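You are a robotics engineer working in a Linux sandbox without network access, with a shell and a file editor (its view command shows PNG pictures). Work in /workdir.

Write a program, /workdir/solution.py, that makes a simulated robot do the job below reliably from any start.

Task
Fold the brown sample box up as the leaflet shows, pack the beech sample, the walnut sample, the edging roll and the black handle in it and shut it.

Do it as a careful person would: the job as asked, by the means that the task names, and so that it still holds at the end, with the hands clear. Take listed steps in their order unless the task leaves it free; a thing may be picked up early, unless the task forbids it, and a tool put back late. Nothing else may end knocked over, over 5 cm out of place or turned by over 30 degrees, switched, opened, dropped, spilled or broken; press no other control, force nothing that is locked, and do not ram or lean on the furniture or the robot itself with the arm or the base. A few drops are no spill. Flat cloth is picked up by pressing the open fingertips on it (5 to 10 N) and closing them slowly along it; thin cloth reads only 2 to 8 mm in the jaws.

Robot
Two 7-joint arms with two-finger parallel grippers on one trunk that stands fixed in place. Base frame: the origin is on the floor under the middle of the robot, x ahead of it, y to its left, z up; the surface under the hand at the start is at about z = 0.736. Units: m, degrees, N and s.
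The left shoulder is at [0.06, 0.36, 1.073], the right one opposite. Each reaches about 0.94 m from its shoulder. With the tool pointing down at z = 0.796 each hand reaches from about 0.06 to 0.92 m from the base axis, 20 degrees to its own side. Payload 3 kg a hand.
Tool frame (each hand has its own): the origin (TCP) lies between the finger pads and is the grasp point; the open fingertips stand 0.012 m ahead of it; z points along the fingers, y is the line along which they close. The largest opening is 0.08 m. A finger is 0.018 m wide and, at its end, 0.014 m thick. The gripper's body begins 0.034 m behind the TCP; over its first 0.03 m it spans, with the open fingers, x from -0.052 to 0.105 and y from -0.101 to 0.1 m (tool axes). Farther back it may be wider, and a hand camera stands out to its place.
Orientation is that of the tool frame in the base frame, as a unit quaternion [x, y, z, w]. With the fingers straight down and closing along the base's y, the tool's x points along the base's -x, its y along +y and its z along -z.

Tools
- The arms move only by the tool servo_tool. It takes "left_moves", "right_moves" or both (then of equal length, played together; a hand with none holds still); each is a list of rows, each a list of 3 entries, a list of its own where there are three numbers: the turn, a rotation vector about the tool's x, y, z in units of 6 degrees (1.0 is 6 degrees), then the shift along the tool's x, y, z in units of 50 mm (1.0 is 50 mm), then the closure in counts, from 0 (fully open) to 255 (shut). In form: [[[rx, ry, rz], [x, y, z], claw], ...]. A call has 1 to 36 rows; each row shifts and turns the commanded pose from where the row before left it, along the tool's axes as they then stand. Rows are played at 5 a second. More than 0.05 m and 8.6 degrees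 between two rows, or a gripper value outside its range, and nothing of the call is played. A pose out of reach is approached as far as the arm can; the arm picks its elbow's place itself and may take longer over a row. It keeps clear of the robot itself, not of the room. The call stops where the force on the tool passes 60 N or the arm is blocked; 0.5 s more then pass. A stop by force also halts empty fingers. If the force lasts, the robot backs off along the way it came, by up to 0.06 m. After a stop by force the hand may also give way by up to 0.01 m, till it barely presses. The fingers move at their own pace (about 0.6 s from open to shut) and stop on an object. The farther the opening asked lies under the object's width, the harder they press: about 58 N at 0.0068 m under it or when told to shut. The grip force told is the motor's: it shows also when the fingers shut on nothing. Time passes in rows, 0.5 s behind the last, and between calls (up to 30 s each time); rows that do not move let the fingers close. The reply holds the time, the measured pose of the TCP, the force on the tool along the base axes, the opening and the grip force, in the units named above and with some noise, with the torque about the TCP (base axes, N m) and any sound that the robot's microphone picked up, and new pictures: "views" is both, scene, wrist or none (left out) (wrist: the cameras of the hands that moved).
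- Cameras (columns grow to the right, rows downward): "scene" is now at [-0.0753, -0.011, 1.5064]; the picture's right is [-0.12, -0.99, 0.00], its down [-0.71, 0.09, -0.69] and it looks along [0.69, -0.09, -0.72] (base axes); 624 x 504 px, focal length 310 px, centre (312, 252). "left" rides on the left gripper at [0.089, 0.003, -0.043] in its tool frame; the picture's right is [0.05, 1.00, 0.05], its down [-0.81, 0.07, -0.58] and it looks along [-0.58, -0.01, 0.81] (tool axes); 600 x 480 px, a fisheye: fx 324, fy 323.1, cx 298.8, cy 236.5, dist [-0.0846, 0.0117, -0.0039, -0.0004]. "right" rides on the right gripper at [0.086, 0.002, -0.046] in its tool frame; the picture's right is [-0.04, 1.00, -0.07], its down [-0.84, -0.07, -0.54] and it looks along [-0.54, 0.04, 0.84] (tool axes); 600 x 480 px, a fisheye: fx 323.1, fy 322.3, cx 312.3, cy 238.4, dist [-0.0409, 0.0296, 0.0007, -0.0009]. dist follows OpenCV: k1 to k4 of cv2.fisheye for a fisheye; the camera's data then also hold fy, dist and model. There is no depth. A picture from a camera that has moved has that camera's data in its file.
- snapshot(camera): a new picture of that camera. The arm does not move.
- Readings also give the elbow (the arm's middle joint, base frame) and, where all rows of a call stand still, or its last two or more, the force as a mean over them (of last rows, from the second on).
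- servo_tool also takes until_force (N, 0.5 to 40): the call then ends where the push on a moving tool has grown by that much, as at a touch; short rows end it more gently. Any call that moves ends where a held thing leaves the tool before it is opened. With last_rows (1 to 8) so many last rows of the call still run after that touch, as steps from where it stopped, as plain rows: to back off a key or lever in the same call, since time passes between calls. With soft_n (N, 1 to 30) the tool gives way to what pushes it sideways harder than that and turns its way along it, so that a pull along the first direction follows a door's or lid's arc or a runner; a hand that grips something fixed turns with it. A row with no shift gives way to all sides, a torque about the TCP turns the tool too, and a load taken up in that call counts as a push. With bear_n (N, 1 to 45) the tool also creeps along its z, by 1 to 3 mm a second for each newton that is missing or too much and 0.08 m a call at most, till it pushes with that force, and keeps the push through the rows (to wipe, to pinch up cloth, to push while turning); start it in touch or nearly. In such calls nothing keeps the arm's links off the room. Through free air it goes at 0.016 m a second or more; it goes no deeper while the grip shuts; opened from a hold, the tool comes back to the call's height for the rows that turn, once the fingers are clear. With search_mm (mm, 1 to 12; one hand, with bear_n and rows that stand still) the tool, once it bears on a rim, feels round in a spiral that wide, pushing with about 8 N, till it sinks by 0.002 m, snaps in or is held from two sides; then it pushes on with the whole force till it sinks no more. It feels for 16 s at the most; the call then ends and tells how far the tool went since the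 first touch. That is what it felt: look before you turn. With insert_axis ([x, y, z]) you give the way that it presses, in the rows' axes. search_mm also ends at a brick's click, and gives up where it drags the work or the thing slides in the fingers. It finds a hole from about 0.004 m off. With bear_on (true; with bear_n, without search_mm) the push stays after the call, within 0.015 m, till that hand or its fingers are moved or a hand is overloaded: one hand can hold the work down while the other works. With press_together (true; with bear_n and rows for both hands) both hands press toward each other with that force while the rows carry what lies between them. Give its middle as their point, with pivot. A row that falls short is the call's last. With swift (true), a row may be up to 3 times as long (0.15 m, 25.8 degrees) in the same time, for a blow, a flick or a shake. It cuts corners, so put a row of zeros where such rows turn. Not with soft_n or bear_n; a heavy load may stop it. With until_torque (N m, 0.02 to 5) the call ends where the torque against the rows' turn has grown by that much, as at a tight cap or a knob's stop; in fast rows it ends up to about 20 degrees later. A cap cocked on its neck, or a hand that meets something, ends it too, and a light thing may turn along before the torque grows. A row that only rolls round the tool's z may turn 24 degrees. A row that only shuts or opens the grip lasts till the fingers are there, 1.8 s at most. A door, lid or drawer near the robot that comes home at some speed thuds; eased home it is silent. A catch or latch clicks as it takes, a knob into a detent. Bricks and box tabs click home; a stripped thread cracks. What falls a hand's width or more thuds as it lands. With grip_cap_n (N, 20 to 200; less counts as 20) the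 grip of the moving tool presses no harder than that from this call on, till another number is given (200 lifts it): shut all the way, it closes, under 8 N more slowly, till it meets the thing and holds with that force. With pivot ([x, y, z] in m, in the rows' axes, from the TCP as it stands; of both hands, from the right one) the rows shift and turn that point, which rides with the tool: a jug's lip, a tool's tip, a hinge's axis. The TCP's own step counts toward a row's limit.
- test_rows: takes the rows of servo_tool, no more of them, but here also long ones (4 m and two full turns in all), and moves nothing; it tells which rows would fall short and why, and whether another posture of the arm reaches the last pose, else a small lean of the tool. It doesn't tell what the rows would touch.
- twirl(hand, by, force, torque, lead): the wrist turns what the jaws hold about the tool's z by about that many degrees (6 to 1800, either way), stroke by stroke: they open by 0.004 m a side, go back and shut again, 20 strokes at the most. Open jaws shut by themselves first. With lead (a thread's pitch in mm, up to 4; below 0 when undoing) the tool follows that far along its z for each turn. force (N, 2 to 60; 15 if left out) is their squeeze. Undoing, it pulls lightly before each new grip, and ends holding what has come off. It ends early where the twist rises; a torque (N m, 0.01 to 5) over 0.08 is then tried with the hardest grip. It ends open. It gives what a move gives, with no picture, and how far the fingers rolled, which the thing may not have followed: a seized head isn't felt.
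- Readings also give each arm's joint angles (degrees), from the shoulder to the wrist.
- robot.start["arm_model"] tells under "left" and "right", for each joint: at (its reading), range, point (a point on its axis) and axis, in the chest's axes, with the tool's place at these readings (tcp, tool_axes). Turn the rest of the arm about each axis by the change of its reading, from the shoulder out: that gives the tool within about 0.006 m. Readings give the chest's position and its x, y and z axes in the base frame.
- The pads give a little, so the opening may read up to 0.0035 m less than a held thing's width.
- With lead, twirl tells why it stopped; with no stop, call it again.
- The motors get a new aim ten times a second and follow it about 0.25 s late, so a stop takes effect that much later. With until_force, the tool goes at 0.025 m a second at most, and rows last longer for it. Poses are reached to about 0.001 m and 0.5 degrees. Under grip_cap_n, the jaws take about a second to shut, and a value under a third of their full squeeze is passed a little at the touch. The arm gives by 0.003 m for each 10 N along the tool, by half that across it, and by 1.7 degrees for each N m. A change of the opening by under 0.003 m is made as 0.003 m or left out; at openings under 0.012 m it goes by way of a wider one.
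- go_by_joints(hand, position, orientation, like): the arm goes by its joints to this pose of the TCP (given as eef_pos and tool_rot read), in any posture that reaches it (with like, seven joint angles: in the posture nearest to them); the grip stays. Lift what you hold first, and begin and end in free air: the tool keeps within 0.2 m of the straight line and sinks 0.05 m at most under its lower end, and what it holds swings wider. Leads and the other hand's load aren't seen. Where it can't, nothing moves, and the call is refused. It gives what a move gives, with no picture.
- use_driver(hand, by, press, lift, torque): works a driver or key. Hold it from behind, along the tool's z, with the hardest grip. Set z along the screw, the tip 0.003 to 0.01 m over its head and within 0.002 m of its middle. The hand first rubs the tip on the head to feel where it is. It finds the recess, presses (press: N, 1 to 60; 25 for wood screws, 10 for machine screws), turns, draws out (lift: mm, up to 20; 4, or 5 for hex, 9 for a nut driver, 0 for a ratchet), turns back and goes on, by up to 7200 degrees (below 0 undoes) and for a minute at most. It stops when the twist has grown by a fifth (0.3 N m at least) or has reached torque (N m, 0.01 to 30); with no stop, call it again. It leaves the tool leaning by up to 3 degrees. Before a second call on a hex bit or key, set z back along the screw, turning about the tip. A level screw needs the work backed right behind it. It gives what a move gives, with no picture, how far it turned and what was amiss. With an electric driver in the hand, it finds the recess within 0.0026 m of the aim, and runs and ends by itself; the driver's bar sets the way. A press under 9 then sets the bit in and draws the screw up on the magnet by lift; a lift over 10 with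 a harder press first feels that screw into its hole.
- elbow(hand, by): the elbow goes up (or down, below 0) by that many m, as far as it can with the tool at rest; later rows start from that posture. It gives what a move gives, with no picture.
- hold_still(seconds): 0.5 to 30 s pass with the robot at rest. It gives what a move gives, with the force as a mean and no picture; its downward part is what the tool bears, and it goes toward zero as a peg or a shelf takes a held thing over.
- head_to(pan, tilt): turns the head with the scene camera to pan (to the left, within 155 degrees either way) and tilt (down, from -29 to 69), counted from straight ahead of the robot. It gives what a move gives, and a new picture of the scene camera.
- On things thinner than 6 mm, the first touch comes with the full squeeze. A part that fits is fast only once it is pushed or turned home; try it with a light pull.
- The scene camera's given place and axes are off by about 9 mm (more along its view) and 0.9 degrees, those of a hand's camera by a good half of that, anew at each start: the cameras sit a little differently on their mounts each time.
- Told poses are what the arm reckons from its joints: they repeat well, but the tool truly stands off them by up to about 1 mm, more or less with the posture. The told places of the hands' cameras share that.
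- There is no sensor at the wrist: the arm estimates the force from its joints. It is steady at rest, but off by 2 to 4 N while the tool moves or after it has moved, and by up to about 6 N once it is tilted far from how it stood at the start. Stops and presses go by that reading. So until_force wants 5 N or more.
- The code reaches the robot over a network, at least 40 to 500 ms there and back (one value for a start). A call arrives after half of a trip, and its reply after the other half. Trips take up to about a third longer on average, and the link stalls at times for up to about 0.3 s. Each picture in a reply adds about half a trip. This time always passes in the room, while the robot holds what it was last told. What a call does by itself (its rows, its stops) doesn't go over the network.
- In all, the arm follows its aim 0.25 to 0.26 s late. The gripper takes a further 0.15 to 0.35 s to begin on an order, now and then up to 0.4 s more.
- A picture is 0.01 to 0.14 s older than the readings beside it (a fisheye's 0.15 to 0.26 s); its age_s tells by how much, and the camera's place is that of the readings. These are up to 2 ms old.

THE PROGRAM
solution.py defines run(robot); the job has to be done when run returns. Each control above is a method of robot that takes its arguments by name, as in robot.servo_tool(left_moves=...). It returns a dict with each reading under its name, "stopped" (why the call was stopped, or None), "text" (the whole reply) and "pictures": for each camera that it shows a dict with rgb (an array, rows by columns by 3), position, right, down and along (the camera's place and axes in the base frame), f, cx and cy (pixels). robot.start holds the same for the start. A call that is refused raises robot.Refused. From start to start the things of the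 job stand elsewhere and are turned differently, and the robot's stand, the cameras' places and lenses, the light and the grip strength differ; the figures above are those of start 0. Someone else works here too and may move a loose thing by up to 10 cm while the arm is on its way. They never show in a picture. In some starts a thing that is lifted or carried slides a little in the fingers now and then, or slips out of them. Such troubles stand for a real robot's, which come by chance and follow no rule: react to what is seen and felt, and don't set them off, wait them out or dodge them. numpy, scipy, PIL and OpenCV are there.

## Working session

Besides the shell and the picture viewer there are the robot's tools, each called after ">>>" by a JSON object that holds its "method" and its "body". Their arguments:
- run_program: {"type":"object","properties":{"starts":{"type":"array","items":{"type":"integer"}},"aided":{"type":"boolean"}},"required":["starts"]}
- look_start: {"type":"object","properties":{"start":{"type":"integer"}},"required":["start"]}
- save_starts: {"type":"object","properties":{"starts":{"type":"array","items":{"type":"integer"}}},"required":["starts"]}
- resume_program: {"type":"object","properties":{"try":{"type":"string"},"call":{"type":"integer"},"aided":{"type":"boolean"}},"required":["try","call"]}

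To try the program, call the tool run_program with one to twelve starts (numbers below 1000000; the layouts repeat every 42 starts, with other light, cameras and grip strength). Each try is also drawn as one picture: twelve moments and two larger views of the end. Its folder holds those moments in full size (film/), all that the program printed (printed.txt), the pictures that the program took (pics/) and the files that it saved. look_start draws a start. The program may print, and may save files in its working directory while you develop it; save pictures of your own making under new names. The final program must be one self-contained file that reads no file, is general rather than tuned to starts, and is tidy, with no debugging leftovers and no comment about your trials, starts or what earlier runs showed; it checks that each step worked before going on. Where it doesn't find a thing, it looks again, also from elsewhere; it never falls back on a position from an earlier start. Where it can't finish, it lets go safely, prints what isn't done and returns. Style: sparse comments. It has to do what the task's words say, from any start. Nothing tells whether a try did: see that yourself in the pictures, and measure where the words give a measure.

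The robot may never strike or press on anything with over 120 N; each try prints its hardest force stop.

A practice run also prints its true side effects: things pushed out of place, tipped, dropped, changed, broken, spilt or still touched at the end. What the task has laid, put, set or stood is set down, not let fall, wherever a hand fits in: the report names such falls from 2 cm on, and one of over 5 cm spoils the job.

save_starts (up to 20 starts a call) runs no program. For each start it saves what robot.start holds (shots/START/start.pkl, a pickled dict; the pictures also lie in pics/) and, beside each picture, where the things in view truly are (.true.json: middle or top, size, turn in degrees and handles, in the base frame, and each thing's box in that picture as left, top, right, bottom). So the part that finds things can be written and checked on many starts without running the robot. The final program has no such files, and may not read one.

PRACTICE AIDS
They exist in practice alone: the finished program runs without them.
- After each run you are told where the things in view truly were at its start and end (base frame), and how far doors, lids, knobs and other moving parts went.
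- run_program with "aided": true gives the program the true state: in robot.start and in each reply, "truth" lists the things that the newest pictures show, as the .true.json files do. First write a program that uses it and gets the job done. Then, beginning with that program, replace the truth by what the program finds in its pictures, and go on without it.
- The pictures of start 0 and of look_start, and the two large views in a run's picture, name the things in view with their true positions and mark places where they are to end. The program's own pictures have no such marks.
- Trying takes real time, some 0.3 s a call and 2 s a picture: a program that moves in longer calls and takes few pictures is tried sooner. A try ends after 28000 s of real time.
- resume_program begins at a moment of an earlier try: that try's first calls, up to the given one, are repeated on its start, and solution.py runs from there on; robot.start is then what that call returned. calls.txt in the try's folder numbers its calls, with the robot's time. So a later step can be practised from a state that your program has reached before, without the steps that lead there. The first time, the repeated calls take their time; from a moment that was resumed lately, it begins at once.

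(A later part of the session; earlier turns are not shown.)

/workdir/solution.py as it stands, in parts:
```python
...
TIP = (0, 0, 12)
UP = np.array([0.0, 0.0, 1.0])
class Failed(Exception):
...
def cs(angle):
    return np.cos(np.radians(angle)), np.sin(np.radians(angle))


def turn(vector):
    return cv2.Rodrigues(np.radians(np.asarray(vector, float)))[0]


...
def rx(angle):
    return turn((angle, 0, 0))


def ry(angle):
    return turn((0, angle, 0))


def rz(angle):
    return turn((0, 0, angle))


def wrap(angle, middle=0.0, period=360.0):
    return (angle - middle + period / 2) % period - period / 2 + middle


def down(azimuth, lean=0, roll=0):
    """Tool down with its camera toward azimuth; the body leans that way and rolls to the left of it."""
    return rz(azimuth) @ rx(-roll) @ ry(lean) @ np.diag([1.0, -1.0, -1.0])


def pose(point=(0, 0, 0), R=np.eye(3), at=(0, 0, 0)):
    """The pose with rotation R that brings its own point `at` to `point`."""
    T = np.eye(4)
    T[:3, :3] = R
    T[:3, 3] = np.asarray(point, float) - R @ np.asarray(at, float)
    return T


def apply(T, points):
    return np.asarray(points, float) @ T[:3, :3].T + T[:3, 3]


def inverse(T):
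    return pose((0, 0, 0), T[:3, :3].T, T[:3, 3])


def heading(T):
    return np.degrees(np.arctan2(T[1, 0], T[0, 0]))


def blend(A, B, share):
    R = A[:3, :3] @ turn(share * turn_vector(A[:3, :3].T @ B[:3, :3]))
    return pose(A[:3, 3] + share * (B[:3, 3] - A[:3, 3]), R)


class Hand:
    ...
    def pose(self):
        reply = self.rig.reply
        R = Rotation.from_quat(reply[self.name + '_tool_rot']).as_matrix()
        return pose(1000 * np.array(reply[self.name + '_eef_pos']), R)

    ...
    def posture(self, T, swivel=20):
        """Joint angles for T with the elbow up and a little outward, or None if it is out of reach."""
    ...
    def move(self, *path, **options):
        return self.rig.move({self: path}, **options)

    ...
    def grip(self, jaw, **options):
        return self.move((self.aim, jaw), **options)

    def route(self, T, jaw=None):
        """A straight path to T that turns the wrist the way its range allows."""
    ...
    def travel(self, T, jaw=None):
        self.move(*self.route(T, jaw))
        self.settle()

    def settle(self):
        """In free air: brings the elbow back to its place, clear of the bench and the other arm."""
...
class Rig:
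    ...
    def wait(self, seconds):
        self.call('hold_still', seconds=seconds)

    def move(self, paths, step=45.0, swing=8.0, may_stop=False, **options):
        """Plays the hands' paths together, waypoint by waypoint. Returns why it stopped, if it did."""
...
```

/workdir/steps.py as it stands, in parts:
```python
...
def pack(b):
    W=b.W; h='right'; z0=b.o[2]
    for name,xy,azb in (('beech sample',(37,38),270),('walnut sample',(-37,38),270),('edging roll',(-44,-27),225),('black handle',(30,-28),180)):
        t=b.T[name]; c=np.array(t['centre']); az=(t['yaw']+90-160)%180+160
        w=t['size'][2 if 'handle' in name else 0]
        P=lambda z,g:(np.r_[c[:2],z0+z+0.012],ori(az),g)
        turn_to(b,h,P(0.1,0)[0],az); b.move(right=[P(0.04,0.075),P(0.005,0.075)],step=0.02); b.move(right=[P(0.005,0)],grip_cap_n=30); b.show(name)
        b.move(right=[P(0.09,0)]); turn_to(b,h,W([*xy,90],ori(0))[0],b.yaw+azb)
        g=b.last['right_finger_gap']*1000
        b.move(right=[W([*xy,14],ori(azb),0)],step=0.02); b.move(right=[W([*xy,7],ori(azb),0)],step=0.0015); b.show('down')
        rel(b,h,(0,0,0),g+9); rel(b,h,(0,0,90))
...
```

```bash
cd /workdir; cat > src/b_model.py <<'E'


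CARD = 3.0
WALL = 49.2
SIDE_X, EAR_Y, END_Y, WING_X, LID_Y, FLAP_Y = 86.5, 78.2, 81.6, 81.9, 130.8, 284.1


def mirrored(half):
    return half + [(-x, y) for x, y in reversed(half)]


def cut_blank():
    """Panel: (parent, a point of its crease, the direction it points in, outline), all lying flat."""
    panels = {
        'base': (None, (0, 0), 0, mirrored([(SIDE_X, -END_Y), (SIDE_X, END_Y)])),
        'front': ('base', (0, -END_Y), -90, mirrored([(89, -END_Y), (89, -130.5)])),
        'top': ('front', (0, -130.5), -90, mirrored([(84.5, -130.5), (84.5, -137.4)])),
        'inner': ('top', (0, -137.4), -90, mirrored([(84.5, -137.4), (81, -183.5), (65, -183.5), (65, -186.7),
                                                     (31, -186.7), (31, -183.5)])),
        'back': ('base', (0, END_Y), 90, mirrored([(89, END_Y), (89, LID_Y)])),
        'lid': ('back', (0, LID_Y), 90, mirrored([(WING_X, LID_Y), (WING_X, FLAP_Y)])),
        'flap': ('lid', (0, FLAP_Y), 90, mirrored([(77, FLAP_Y), (66, 325)])),
    }
    wing = [(WING_X, 137), (98, 141), (112, 150), (121, 164), (124, 180), (124, 262), (WING_X, 278)]
    ears = {-1: [(90.5, EAR_Y), (90.5, 136.5), (124, 136.5), (134.5, 118), (134.5, EAR_Y)],
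            1: [(90.5, EAR_Y), (90.5, 133.4), (134.5, 133.4), (134.5, EAR_Y)]}
    for s in (1, -1):
        side = [(SIDE_X, -EAR_Y), (SIDE_X + WALL, -EAR_Y), (SIDE_X + WALL, EAR_Y), (SIDE_X, EAR_Y)]
        panels['side', s] = ('base', (s * SIDE_X, 0), 90 - 90 * s, [(s * x, y) for x, y in side])
        panels['wing', s] = ('lid', (s * WING_X, 0), 90 - 90 * s, [(s * x, y) for x, y in wing])
        for e in (1, -1):
            panels['ear', s, e] = (('side', s), (0, e * EAR_Y), 90 * e, [(s * x, e * y) for x, y in ears[e]])
    return panels


PANELS = cut_blank()


def panel_frames(folds):
    frames = {None: np.eye(4)}
    for name, (parent, crease, direction, _) in PANELS.items():
        c, s = cs(direction)
        pivot = (*crease, CARD / 2)
        frames[name] = frames[parent] @ pose(pivot, turn(folds[name] * np.array([s, -c, 0])), pivot)
    return frames


def shell(x, y, z, spacing=9):
    axes = [np.linspace(a, b, 2 + int(abs(b - a) / spacing)) for a, b in (x, y, z)]
    grid = np.stack(np.meshgrid(*axes, indexing='ij'), -1)
    outer = np.ones(grid.shape[:3], bool)
    outer[1:-1, 1:-1, 1:-1] = False
    return grid[outer]


BODY = [((-22, 22), (-101, 101), (-100, -34)), ((-32, 32), (-60, 60), (-100, -45)),
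        ((-52, -20), (-28, 28), (-95, -45)), ((-48, 48), (-48, 48), (-260, -100))]
BRACKET = [((70, 105), (-22, 22), (-72, -42)), ((30, 85), (-15, 15), (-100, -70))]
BODY_POINTS = np.concatenate([shell(*block, spacing=16) for block in BODY + BRACKET])


def finger_blocks(jaw):
    blocks = [((-9, 9), (jaw / 2, jaw / 2 + 14), (-14, 12)), ((-10, 10), (jaw / 2, jaw / 2 + 26), (-34, -14))]
    return blocks + [(x, (-y[1], -y[0]), z) for x, y, z in blocks]


def gripper_points(jaw):
    return np.concatenate([BODY_POINTS] + [shell(*block) for block in finger_blocks(jaw)])


class Block:
    """A thing on the bench: a frame under its middle with x along it, and its length, width and height."""

    def __init__(self, frame, size):
        self.frame, self.size = frame, np.array(size, float)

    @property
    def place(self):
        return self.frame[:3, 3]

    def points(self):
        length, width, height = self.size
        return apply(self.frame, shell((-length / 2, length / 2), (-width / 2, width / 2), (0, height), 12))

    def distance(self, points):
        excess = np.abs(apply(inverse(self.frame), points) - UP * self.size / 2) - self.size / 2
        return (np.linalg.norm(np.maximum(excess, 0), axis=-1) + np.minimum(excess.max(-1), 0)).min(-1)


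def clearance(points, blocks):
    return np.min([block.distance(points) for block in blocks], axis=0)
E
cat > src/d_job.py <<'E'


SIDES_PLACE, FRONT_PLACE, WINGS_PLACE, LID_PLACE = (540, 110, 100), (500, 140, 128), (660, 100, 100), (550, 70, 10)
SLOTS = {'beech sample': (-16, 40, 274), 'walnut sample': (10, -28, 285),
         'edging roll': (51, 22, 207), 'black handle': (-53, -20, 282)}
SET_SHARE = 0.588
DWELL = 7


def lid_point(back, lid, along, inward=0.0):
    (cb, sb), (c, s) = cs(back), cs(back + lid)
    return np.array([0, END_Y + WALL * cb + along * c - inward * s, CARD / 2 + WALL * sb + along * s + inward * c])


class Job:
    def __init__(self, robot):
        self.rig = Rig(robot)
        self.left, self.right = self.rig.left, self.rig.right
        self.hands = {1: self.left, -1: self.right}
        self.box = pose((0, 0, 736))
        self.folds = dict.fromkeys(PANELS, 0.0)
        self.stand, self.items = None, {}

    # Moving in the box's frame

    @property
    def yaw(self):
        return wrap(heading(self.box), 60)

    def on_bench(self, x, y, yaw):
        return pose((x, y, self.box[2, 3]), rz(yaw))

    def at(self, point, R, jaw=None, tip=TIP):
        return self.box @ pose(point, R, tip), jaw

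    def shift(self, hand, by, **options):
        hand.shift(self.box[:3, :3] @ np.array(by, float), **options)

    def height(self, hand, tip=TIP):
        return apply(hand.pose, tip)[2] - self.box[2, 3]

    def rise(self, hand, height=130):
        if self.height(hand) < height - 2:
            hand.shift(UP * (height + self.box[2, 3] - apply(hand.aim, TIP)[2]))

    def rest(self, *hands):
        for hand in hands:
            self.rise(hand)
        self.rig.move({hand: hand.route(pose((440, 560 * hand.side, self.box[2, 3] + 260), down(180)), 80)
                       for hand in hands})

    def require(self, holds, problem):
        if not holds:
            raise Failed(problem)

    # Holding and moving the box

    def touch(self, hand, spot, R, jaw=30):
        """Sets the fingertips on a flat panel, which also tells the bench's height."""
        tip = (9 if R[2, 0] < -0.05 else 0, 0, 12)
        hand.move(self.at((*spot, 60), R, jaw, tip), self.at((*spot, 12), R, jaw, tip))
        hand.move(self.at((*spot, 0), R, jaw, tip), step=1.5)
        for _ in range(5):
            if hand.give[2] > 1.8:
                break
            hand.shift(-3 * UP, step=1.5)
        self.require(hand.give[2] > 1.8, 'the fingers did not meet the card')
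        self.box[2, 3] += self.height(hand, tip) - CARD

    def hold(self, hand, spot, R, against=(0, 0), force=33):
        free = hand.force
        self.touch(hand, spot, R)
        hand.shift(-force / 3 * UP, step=4)
        felt = self.box[:3, :3].T @ hand.force
        deeper = np.clip((force - felt[2] + free[2]) / 2.5, -3, 19 - hand.give[2])
        self.shift(hand, (*(felt[:2] + 3 * np.array(against)) / 3.5, -deeper), step=3)

    def pinch(self, s, y, azimuth, lean=0, z=30):
        hand, R = self.hands[s], down(azimuth, lean)
        hand.move(self.at((s * 90, y, 80), R, 50), self.at((s * 88, y, z), R, 50), step=20)
        hand.move(self.at((s * SIDE_X, y, z), R, 25))
        hand.grip(0, grip_cap_n=30, may_stop=True)
        self.require(1 < hand.gap < 6, 'the side wall is not between the fingers')

    def let_go(self, hand, height=90):
        hand.grip(50, may_stop=True)
        self.rise(hand, height)

    def carry(self, place):
        hand, first, last = self.right, self.box, self.on_bench(*place)
        grasp = inverse(first) @ hand.aim
        count = 1 + int(max(abs(place[2] - self.yaw) / 4, np.linalg.norm(last[:3, 3] - first[:3, 3]) / 15))
        hand.move(*[(pose(UP) @ blend(first, last, k / count) @ grasp, None) for k in range(1, count + 1)],
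                  may_stop=True)
        reached = hand.aim @ inverse(grasp)
        self.box = self.on_bench(*reached[:2, 3], heading(reached))

    def first_place(self):
        return (np.interp(self.yaw, (60, 100, 145), (580, 540, 500)),
                np.interp(self.yaw, (20, 70, 110, 145), (150, 110, 110, 130)), self.yaw)

    def slide_blank(self):
        hand, goal = self.left, self.on_bench(*self.first_place())
        for _ in range(3):
            R = down(180 - self.yaw, 15)
            hand.travel(*self.at((0, 30, 150), down(180 - self.yaw), 80))
            self.look(hand)
            way = goal[:3, 3] - self.box[:3, 3]
            if np.hypot(*way[:2]) < 25:
                return
            self.hold(hand, (0, 30), R, force=22)
            way[2] = 0
            hand.shift(way, step=10)
            self.box = pose(way) @ self.box
            self.rise(hand, 40)

    # Folding

    def hinge(self, name, along, azimuth):
        """Gives waypoints for the shut fingers' inner edge: (out from the crease, up, roll outward)."""
        _, crease, direction, _ = PANELS[name]
        frame = pose((crease[0] or along, crease[1] or along, 0), rz(direction))
        tip = (0, -14 * np.sign(cs(azimuth - direction)[1]), 12)
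        return lambda out, up, roll=0: (self.box @ frame @ pose((out, 0, up), ry(roll) @ down(azimuth - direction), tip), 0)

    def lever(self, hand, name, spot, width, squeeze):
        """Lifts a flat panel's edge by the friction of a fingertip pressed against it."""
        outward = self.box[:3, :3] @ rz(PANELS[name][2])[:, 0]
        hand.move(spot(width + 10, 60), spot(width + 10, 8))
        hand.move(spot(width + 10, -2), step=1.2)
        bench = self.height(hand)
        hand.move(spot(width + 7, bench - 0.5), step=3)
        free, reach = hand.force @ outward, width - 2
        for _ in range(6):
            hand.move(spot(reach, bench - 1), step=3)
            give = hand.give @ outward
            pressed = (give + (hand.force @ outward - free) / 3.4) / 2
            if pressed > squeeze:
                break
            reach -= squeeze + 0.9 - max(pressed, 0)
        crease, radius = reach + give - width, width - give

        def arc(angle, extra=0):
            c, s = cs(angle)
            return spot(crease + (radius + extra) * c + CARD * s, bench - 1.2 + (radius + extra) * s, 0.15 * angle)

        hand.move(*[arc(angle) for angle in range(6, 49, 6)], *[arc(48)] * 12)
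        lifted = hand.give @ outward > 1
        hand.move(arc(36, 2), arc(26, 6), spot(crease + width + 6, 12, 8))
        self.box = pose(crease * outward) @ self.box
        return lifted

    def fold_over(self, hand, spot, width, top, dwell=DWELL):
        """Pushes a lifted panel on to the angle `top` and keeps it there while the crease sets."""
        def push(angle):
            c, s = cs(angle)
            roll = np.interp(angle, (20, 50, 95, 125, 140), (15, 22, 28, 28, 24))
            return spot((width - 10) * c + 1.5 * s, 1.5 + (width - 10) * s - 1.5 * c, roll)

        hand.move(spot(width + 4, 6, 10), spot(width - 6, 7, 12), *map(push, np.linspace(20, top - 12, 9)), step=6)
        hand.move(push(top), step=3)
        self.rig.wait(dwell)
        hand.move(*map(push, np.linspace(top, top / 2, 5)), step=10)
        hand.move(spot(40, 40, 25), spot(45, 80, 10), spot(35, 110))

    def stand_up(self, hand, name, along, azimuth, width, top, goal):
        spot = self.hinge(name, along, azimuth)
        hand.travel(*spot(width + 10, 110))
        self.look(hand)
        for squeeze in (3, 4, 5):
            if self.lever(hand, name, spot, width, squeeze):
                break
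        self.fold_over(hand, spot, width, top)
        self.folds[name] = goal
        self.look(hand, name)

    def fold_sides(self):
        left, right = self.left, self.right
        azimuth, holding = 90 if self.yaw > 75 else 270, 0.6 * (90 - self.yaw)
        left.travel(*self.at((30, 30, 130), down(holding), 80))
        self.look(left)
        self.hold(left, (20, 30), down(holding, 15), (-1, 0))
        self.stand_up(right, ('side', -1), -50, azimuth, WALL, 161, 90)
        self.rest(left)
        self.pinch(-1, -30, azimuth)
        self.carry(SIDES_PLACE)
        self.let_go(right)
        right.travel(*self.at((-35, -40, 130), down(180), 80))
        self.look(right, ('side', -1))
        self.hold(right, (-35, -40), down(180), (1, 0))
        self.stand_up(left, ('side', 1), 55, 90, WALL, 161, 90)
        self.shift(left, (60, 0, 0))
        self.rise(right, 100)
        self.shift(right, (-100, 0, 0))

    def fold_ear(self, s, e, top):
        hand, outward = self.hands[s], np.array([0.0, e, 0.0])
        c, sn = cs(86)
        upward, inward = np.array([s * c, 0, sn]), np.array([-s * sn, 0, c])

        def push(angle, up, roll, jaw, off=0, radius=43):
            c, sn = cs(angle)
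            behind = 1.5 + off + 7 * abs(c) + 9 * abs(sn)
            point = (s * SIDE_X, e * EAR_Y, 1.5) + up * upward + radius * (c * outward + sn * inward)
            return self.at(point + behind * (sn * outward - c * inward), ry(s * roll) @ down(90), jaw,
                           (0, -s * (jaw / 2 + 7), 12))

        def over(angle, up=25):
            return push(angle, up, 5, 52, radius=40)

        hand.move(push(-30, 85, 22, 0, 10), push(-30, 14, 22, 0, 10), step=20)
        hand.move(*[push(angle, np.interp(angle, (45, 80), (14, 21)), 22, 0) for angle in range(-30, 61, 10)])
        hand.move(push(70, 19, 22, 0), push(80, 21, 20, 0), push(88, 24, 8, 0), push(88, 24, 6, 26),
                  *[push(88, 24, 5, 52)] * 2)
        hand.move(*map(over, np.linspace(100, top, 6)))
        self.rig.wait(DWELL)
        hand.move(*map(over, np.linspace(top, 60, 6)), over(60, 100))
        self.folds['ear', s, e] = 90
        self.look(hand, ('side', s), ('ear', s, e))

    def fold_ears(self):
        for e in (-1, 1):
            self.rig.move({hand: hand.route(*self.at((s * 160, -s * e * 90, 120), down(90), 50))
                           for s, hand in self.hands.items()})
            self.left.settle()
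            self.right.settle()
            self.look(self.hands[-e], ('side', 1), ('side', -1))
            self.pinch(1, -e * 45, 90)
            self.fold_ear(-1, e, 153 + 3 * e)
            self.pinch(-1, e * 45, 90)
            self.let_go(self.left)
            self.fold_ear(1, -e, 153 - 3 * e)
            self.let_go(self.right)
            self.rig.move({hand: [(pose(self.box[:3, 0] * s * 70) @ hand.aim, None)] for s, hand in self.hands.items()})

    def fold_front(self):
        left, right = self.left, self.right
        self.rest(left)
        right.travel(*self.at((-30, 0, 130), down(90), 80))
        self.look(right, *[name for name in PANELS if name[0] in ('side', 'ear')])
        self.pinch(-1, 45, 90, 20)
        self.carry(FRONT_PLACE)
        holding = right.aim

        def outer(x, y, z, roll, jaw):
            return self.at((x, y, z), rx(roll) @ down(0), jaw, (0, -jaw / 2 - 14, 12))

        def inner(y, z, roll, jaw, closed=None):
            return self.at((30, y, z), rx(roll) @ down(0), jaw if closed is None else closed, (0, jaw / 2, 12))

        def lift(by):
            return pose(self.box[:3, :3] @ (0.08 * max(by, 0), 0, by)) @ holding, None

        def wall(angle):
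            radius, (c, s) = np.interp(angle, (15, 40, 60, 90), (93, 91, 91, 92)), cs(angle)
            return outer(np.interp(angle, (30, 90), (-18, 30)), -END_Y - radius * c, radius * s,
                         min(30, 0.4 * angle + 17), np.interp(angle, (45, 85), (0, 44)))

        def rim(angle):
            c, s = cs(angle)
            return outer(30, -83 + 42 * s - 1.5 * c, 50.4 + 42 * c + 1.5 * s, 30, 44)

        left.travel(*self.at((40, -200, 120), down(0), 80))
        self.look(left, ('side', 1))
        self.rig.move({left: [outer(-18, -195, 60, 20, 0), outer(-18, -195, 13, 20, 0)], right: [lift(0), lift(40)]},
                      step=15)
        left.move(outer(-18, -178, 13, 20, 0), step=5)
        self.rig.move({left: [outer(-18, -173, 22, 22, 0)], right: [lift(-4)]}, step=5)
        left.move(*map(wall, range(15, 86, 5)))
        left.move(*map(rim, range(6, 61, 6)))
        for step in ((-88, 38, 30, 44), (-86, 32, 26, 44), (-86, 30, 18, 44), (-86, 28, 10, 39), (-85, 26, 0, 34),
                     (-84, 20, 0, 28), (-84, 10, -3, 28)):
            left.move(inner(*step), step=6, swing=4, grip_cap_n=200)
            self.require(left.give[2] < 9, 'the inner wall jams')
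        clicks = self.rig.clicks
        left.move(*[inner(-83, 10, -3, 20, 0)] * 3, may_stop=True)
        left.move(self.at((30, -78.5, 10), down(0), 0), step=2, may_stop=True)
        left.move(self.at((30, -78.5, -8), down(0), 0), step=1.5, grip_cap_n=20, may_stop=True)
        self.require(self.rig.clicks > clicks, 'the tabs did not click home')
        left.move(self.at((30, -78.5, 8), down(0), 40), step=4, may_stop=True)
        self.folds.update(front=90, top=90, inner=90)
        self.rise(left)
        self.look(left)
        self.rest(left)
        self.let_go(right)

    def move_box(self, place, azimuth):
        right = self.right
        right.travel(*self.at((-70, 0, 130), down(azimuth), 80))
        self.look(right)
        self.pinch(-1, 0, azimuth)
        self.carry(place)
        self.let_go(right)

    def fold_wings(self):
        left, right = self.left, self.right
        self.move_box(WINGS_PLACE, 90)
        right.travel(*self.at((-180, 195, 130), down(90)))
        left.travel(*self.at((70, 205, 130), down(0), 80))
        self.look(left)
        self.hold(left, (70, 205), down(0, 20), (-1, 0))
        self.stand_up(right, ('wing', -1), 205, 90, 42.1, 158, 92)
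        self.rise(left)
        self.shift(left, (110, 30, 0))
        right.travel(*self.at((-50, 170, 130), down(180), 80))
        self.look(right, ('wing', -1))
        self.hold(right, (-50, 160), down(180, 15), (1, 0))
        self.stand_up(left, ('wing', 1), 245, 90, 42.1, 158, 92)
        self.rest(left)
        self.rise(right)

    def fold_flap(self):
        left, right = self.left, self.right
        self.move_box(LID_PLACE, 270)
        right.travel(*self.at((0, 150, 130), down(270), 80))
        self.look(right, ('wing', 1), ('wing', -1))
        self.hold(right, (0, 145), down(270, 10), (0, 1))
        self.stand_up(left, 'flap', 0, 180, 41.9, 102, 60)
        self.shift(left, (0, 60, 20))
        self.rise(right)

    def behind_lid(self, back, lid, roll, along, jaw=0):
        """The left fingers under the lid: by their shanks while it is low, then by their tips."""
        R = rx(-roll) @ down(180)
        if back + lid + roll < 90:
            point = lid_point(back, lid, 155, -1.5) + (155 - along) * R[:, 2]
        else:
            point = lid_point(back, lid, along, -1.5)
        return self.at(point, R, jaw, (0, -13 - jaw / 2, 12))

    def lid_swing(self, back, jaw=0):
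        return self.behind_lid(back, 0, np.interp(back, (25, 40), (50, 58)),
                               np.interp(back, (25, 45, 90), (140, 120, 85)), jaw)

    def fold_back(self):
        left, right = self.left, self.right
        right.travel(*self.at((-70, -20, 130), down(270), 80))
        self.look(right)
        self.pinch(-1, -40, 270, z=33)
        holding, edge = right.aim, apply(self.box, (0, -83, 0))

        def tipped(angle, waypoint):
            return pose(edge, turn(angle * self.box[:3, 0]), edge) @ waypoint[0], waypoint[1]

        def under(angle, back, lid, along):
            return tipped(angle, self.behind_lid(back, lid, 58 + angle, along))

        self.rig.move({right: [tipped(angle, (holding, None)) for angle in range(4, 29, 4)],
                       left: [self.at((0, 330, 120), rx(-58) @ down(180), 0)]})
        left.move(under(28, -14, 0, 170), under(28, -14, 0, 140), under(28, -3, 0, 138), step=15)
        shares = np.linspace(0, 1, 9)[1:]
        self.rig.move({right: [tipped(28 - 28 * u, (holding, None)) for u in shares],
                       left: [under(28 - 28 * u, 43 * u - 3, 8 * u, 138 - 18 * u) for u in shares]}, step=5)
        right.shift(-3 * UP)
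        left.move(*[self.behind_lid(back, 8, 58, np.interp(back, (40, 85), (120, 85))) for back in range(45, 91, 5)])
        self.rig.wait(DWELL)
        left.move(*map(self.lid_swing, range(90, 24, -5)))
        left.move(self.at((0, 340, 120), rx(-45) @ down(180)), self.at((0, 380, 130), down(180)))
        self.let_go(right, 130)
        self.folds['back'] = 42
        self.look(right, 'back')

    # Packing

    def obstacles(self, name):
        return [self.stand] + [item for other, item in self.items.items() if other != name]

    def grasps(self, name, leans):
        """Yields (cost, pose in the item's frame, opening, width) for the ways to take an item."""
        length, width, height = self.items[name].size
        if name == 'edging roll':
            ways = [(azimuth, width, 0) for azimuth in range(0, 360, 20)]
        elif name == 'black handle':
            skews = (0, 20, -20, 40, -40) if any(leans) else (0,)
            ways = [(end + skew, (width + 18 * abs(cs(skew)[1])) / cs(skew)[0], abs(skew) / 2)
                    for end in (0, 180) for skew in skews]
        else:
            ways = [(0, width, 0), (180, width, 0)] + [(90, length, 8), (270, length, 8)] * any(leans)
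        for azimuth, span, cost in ways:
            for lean in leans:
                for spare in (30, 14):
                    grasp = pose((0, 0, 0.36 * height), down(azimuth, lean), (9 * np.sign(lean), 0, 12))
                    grasp[:2, 3] -= apply(grasp, (0, 0, 6))[:2]
                    yield cost + abs(lean) / 2 + (spare < 20) * 4, grasp, min(80, span + spare)

    def best_grasp(self, name, leans=(0,)):
        item, options = self.items[name], []
        for cost, grasp, jaw in self.grasps(name, leans):
            T = item.frame @ grasp
            room = clearance(apply(T, gripper_points(jaw)), self.obstacles(name))
            if room > 1:
                twist = abs(wrap(heading(T), 250) - 250)
                options.append((cost + 2 * max(0, 12 - room) + twist / 40, grasp, jaw))
        for _, grasp, jaw in sorted(options, key=lambda option: option[0]):
            T = item.frame @ grasp
            if all(self.right.posture(P) is not None for P in (T, self.above(T))):
                return grasp, jaw
        return None

    @staticmethod
    def above(T):
        return pose(30 * UP) @ T @ pose((0, 0, -70))

    def work_zone(self):
        """Distance map (5 mm cells from x = 0, y = -700) to all that the box and the fingers will sweep."""
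        outline = np.array([(*corner, 0) for panel in PANELS.values() for corner in panel[3]])
        stops = [self.box] + [self.on_bench(*place) for place in
                              (self.first_place(), SIDES_PLACE, FRONT_PLACE, WINGS_PLACE, LID_PLACE)]
        shapes = [apply(stops[1], [(-175, -62, 0), (-175, -38, 0), (0, -50, 0)]),
                  apply(stops[4], [(-163, 193, 0), (-163, 217, 0), (0, 205, 0)])]
        for leg, (first, last) in enumerate(zip(stops, stops[1:])):
            shape = outline if leg < 3 else np.maximum(outline, (-200, -85, 0))
            shapes += [apply(blend(first, last, share), shape) for share in np.linspace(0, 1, 16)]
        free = np.ones((280, 240), np.uint8)
        for shape in shapes:
            cv2.fillConvexPoly(free, cv2.convexHull(np.round((shape[:, :2] + (0, 700)) / 5).astype(np.int32)), 0)
        distance = 5 * cv2.distanceTransform(free, cv2.DIST_L2, 5)
        return lambda points: map_coordinates(distance, [(points[:, 1] + 700) / 5, points[:, 0] / 5], order=1).min()

    def parking(self, name, grasp, zone):
        item, options = self.items[name], []
        rightmost = min([-140] + [other.place[1] for other in self.items.values()])
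        fingers = apply(grasp, gripper_points(min(80, item.size[0] + 12)))
        twist = heading(grasp)
        for x in range(440, 790, 20):
            for y in np.arange(-80, rightmost - 1, -15):
                for azimuth in (180, 225, 270, 315, 360):
                    spot = Block(self.on_bench(x, y, azimuth - twist), item.size)
                    points = spot.points()
                    if zone(points) < 22:
                        continue
                    room = min(clearance(points, self.obstacles(name)) - 8,
                               clearance(apply(spot.frame, fingers), self.obstacles(name)))
                    if room > 4:
                        way = np.linalg.norm(spot.place - item.place)
                        turned = abs(azimuth - wrap(heading(item.frame @ grasp), 250))
                        options.append((way + turned / 3 + 6 * max(0, 30 - room), spot))
        for _, spot in sorted(options, key=lambda option: option[0]):
            upright = pose(spot.place + (25, 0, 0), down(250), TIP)
            if all(self.right.posture(T) is not None for T in (spot.frame @ grasp, upright)):
                return spot
        return None

    def pick(self, name, leans=(0,)):
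        hand = self.right
        for _ in range(4):
            plan = self.best_grasp(name, leans)
            self.require(plan, f'the {name} cannot be reached')
            before = self.items[name]
            hand.travel(self.above(before.frame @ plan[0]), 80)
            self.find_item(name)
            if np.linalg.norm(self.items[name].place - before.place) < 12:
                break
        grasp, jaw = self.best_grasp(name, leans) or plan
        T = self.items[name].frame @ grasp
        hand.move(*hand.route(self.above(T), jaw), (T @ pose((0, 0, -22)), jaw), step=20)
        hand.move((T, jaw), step=5)
        hand.grip(0, grip_cap_n=30)
        self.require(hand.gap > 4, f'the {name} is not between the fingers')
        return grasp

    def put(self, T):
        hand = self.right
        hand.move((pose(8 * UP) @ T, None), step=12)
        hand.move((pose(-0.5 * UP) @ T, None), step=1.5)
        hand.grip(min(80, hand.gap + 9))
        self.rise(hand, 100)

    def clear_bench(self):
        """Sets aside what lies in the way of the folding or too far off for an upright grasp."""
        hand, zone = self.right, self.work_zone()
        leans = (0, 12, -15, -25, -35, -42)
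        for _ in range(8):
            todo = [name for name, item in self.items.items() if zone(item.points()) < 12 or not self.best_grasp(name)]
            plans = {name: self.best_grasp(name, leans) for name in todo}
            name = next((name for name in todo if plans[name] and self.parking(name, plans[name][0], zone)), None)
            if name is None:
                break
            grasp = self.pick(name, leans)
            spot = self.parking(name, grasp, zone)
            hand.shift(32 * UP, step=15)
            hand.move(*hand.route(pose(32 * UP) @ spot.frame @ grasp), step=25)
            self.put(spot.frame @ grasp)
            self.items[name] = spot
            self.find_item(name)
        self.require(not todo, 'there is no room to fold the box')
        self.rest(hand)

    def pack(self, name):
        hand = self.right
        grasp = self.pick(name)
        x, y, azimuth = SLOTS[name]
        spot = self.box @ pose((x, y, CARD), rz(azimuth - heading(grasp)))
        hand.shift(68 * UP, step=20)
        hand.move(*hand.route(pose(65 * UP) @ spot @ grasp), step=30)
        self.put(spot @ grasp)
        self.items[name] = Block(spot, self.items[name].size)
        hand.travel(*self.at((0, 10, 130), down(270), 80))
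        self.look(hand, 'back')

    # Shutting

    def shut(self):
        left, right = self.left, self.right

        def cradle(angle):
            """The open left jaws astride the lid's crease: one finger on the back wall, one on the lid."""
            c, s = cs(180 - angle)
            roll = 180 - angle + np.degrees(np.arcsin((12.3 * c - 1.5 * s) / 80))
            return self.at((0, END_Y + 1.5, 40), rx(-roll) @ down(180), 80, (0, 40, 12))

        def tuck(angle, flap, radius=31, off=1.5):
            c, s = cs(flap)
            point = lid_point(90, angle - 90, FLAP_Y - LID_Y) + (0, radius * c + off * s, radius * s - off * c)
            return self.at(point, down(270, 25), 0, (-9, 0, 12))

        right.travel(*self.at((-86, -40, 130), down(270)))
        self.pinch(-1, -40, 270, 25, 35)
        right.shift(-3 * UP)
        left.settle()
        left.move(self.at((0, 340, 110), rx(-45) @ down(180), 0),
                  *[self.lid_swing(back, np.interp(back, (40, 80), (0, 80))) for back in range(25, 91, 5)])
        left.move(*[self.behind_lid(90, lid, 58, 84, 80) for lid in range(5, 31, 5)])
        left.move(cradle(125), cradle(128))
        self.rig.wait(3)
        right.grip(50, may_stop=True)
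        right.move(*[self.at(point, down(270, 25)) for point in ((-86, -75, 75), (-86, -200, 110), (0, -200, 110))])
        left.move(*map(cradle, (132, 138, 144, 150, 157)), step=4)
        self.folds.update(back=90, lid=64)
        self.look(right, 'lid', 'flap')
        right.move(tuck(157, 200, off=12), step=20)
        right.move(*[tuck(157, flap) for flap in (210, 220, 230, 240, 250, 262)], step=4)
        for angle, flap, radius in ((160, 264, 31), (163, 266, 29), (166, 267, 22), (169, 267, 15)):
            self.rig.move({left: [cradle(angle)], right: [tuck(angle, flap, radius)]}, step=3)
        self.shift(right, (0, -30, 15))
        left.move(cradle(175), cradle(180), step=3)
        self.rig.wait(DWELL)
        self.shift(left, (0, 10, 25))
        self.rest(left)
        self.folds.update(lid=90, flap=90)
        right.travel(*self.at((0, -110, 130), down(270, 10), 80))
        self.look(right, 'lid')
        self.rest(right)

    def steps(self):
        yield 'finding the things', self.survey
        yield 'making room', self.clear_bench
        yield 'placing the blank', self.slide_blank
        yield 'folding the sides', self.fold_sides
        yield 'folding the ears', self.fold_ears
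        yield 'folding the front wall', self.fold_front
        yield 'folding the lid wings', self.fold_wings
        yield 'folding the lid flap', self.fold_flap
        yield 'folding the back wall', self.fold_back
        for name in SLOTS:
            yield f'packing the {name}', lambda name=name: self.pack(name)
        yield 'shutting the box', self.shut
E
grep -n -B2 -A12 "grip_cap_n=200" runs/038_start40/solution.py | cut -c1-220; cat runs/038_start40/log.txt | cut -c1-160
```

```text
7-        W=b.W; x=30; RR=lambda r:Rx(r)@ori(0); L=lambda x,y,z,r,g:W([x,y,z],RR(r),g,(0,-(g/2+14),12))
8-        def Q(y,z,r,g,c=None): return W([x,y,z],RR(r),g if c is None else c,(0,g/2,12))
9:        b.move(left=[Q(-84,10,-3,28)],step=0.003,grip_cap_n=200); b.show('low')
10-        b.move(left=[Q(-83,10,-3,20,0)]*3,step=0.003); b.show('close')
11-        for r,g in ((0,14),(0,10)):
12-            b.move(left=[Q(-83,10,r,g,0)]*2,turn=3); b.show('roll %d'%r)
13-        b.move(left=[Q(-83,10,0,10,0)]*3,grip_cap_n=20); b.show('cap f%.0f'%b.last['left_finger_force'])
14-        for z in (6,2,-2,-5,-8,-11):
15-            b.move(left=[Q(-83,z,0,10,0)],step=0.0015); b.show('push %d z%.1f'%(z,tipz(b,'left',(0,0,12))))
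16-            if b.force('left')[2]>40: break
17-        b.snap('left')
18-        rel(b,'left',(0,0,0),40); b.show('open z%.1f'%(tipz(b,'left',(0,0,12))))
19-        b.note(b.r.hold_still(seconds=3))
20-        rel(b,'left',(0,0,90)); release(b,'right'); b.show('end'); checkpoint(b,'front'); b.snap('scene'); b.snap('left'); b.show('end')
21-    except Stop: pass
resumed 034_start40_pre.pkl
low t290 F=90 I=58 Fl=-0
close t291 Rfe=91 T=69 I=104 l:e -0.7 -1.8 2.7 l:F -1 -7 7 l:g13.4
roll 0 t292 Rfe=90 I=111 l:e -1.0 0.0 1.6 l:F -1 -2 7 l:g9.1
roll 0 t294 l:e -1.5 1.3 1.7 l:F -1 3 6
cap f23 t295
push 6 z11.7 t296 l:e -1.5 1.2 5.7 l:F 1 4 13
push 2 z11.5 t298 T=71 I=109 l:e -1.6 1.1 9.5 l:F 4 7 23
push -2 z10.7 t299 T=76 I=104 l:e -1.5 1.3 12.7 l:F 5 7 31 r:F 2 -3 5
  HEARD heard: click, click
push -5 z10.2 t300 T=81 I=99 l:e -1.6 1.2 15.2 l:F 7 8 37
push -8 z9.3 t301 T=85 I=96 l:e -1.8 0.9 17.3 l:F 8 9 42 l:g9.6
open z8.6 t304 F=89 T=86 I=93 box -1 1 1 y-0 t0 l:F -1 -0 1 r:F 2 0 10
end t313 l:e -0.4 -0.0 0.2 r:e -1.1 -0.7 0.1 r:F 1 -1 -0
CHECKPOINT front 038_start40 call 148
end t314
```

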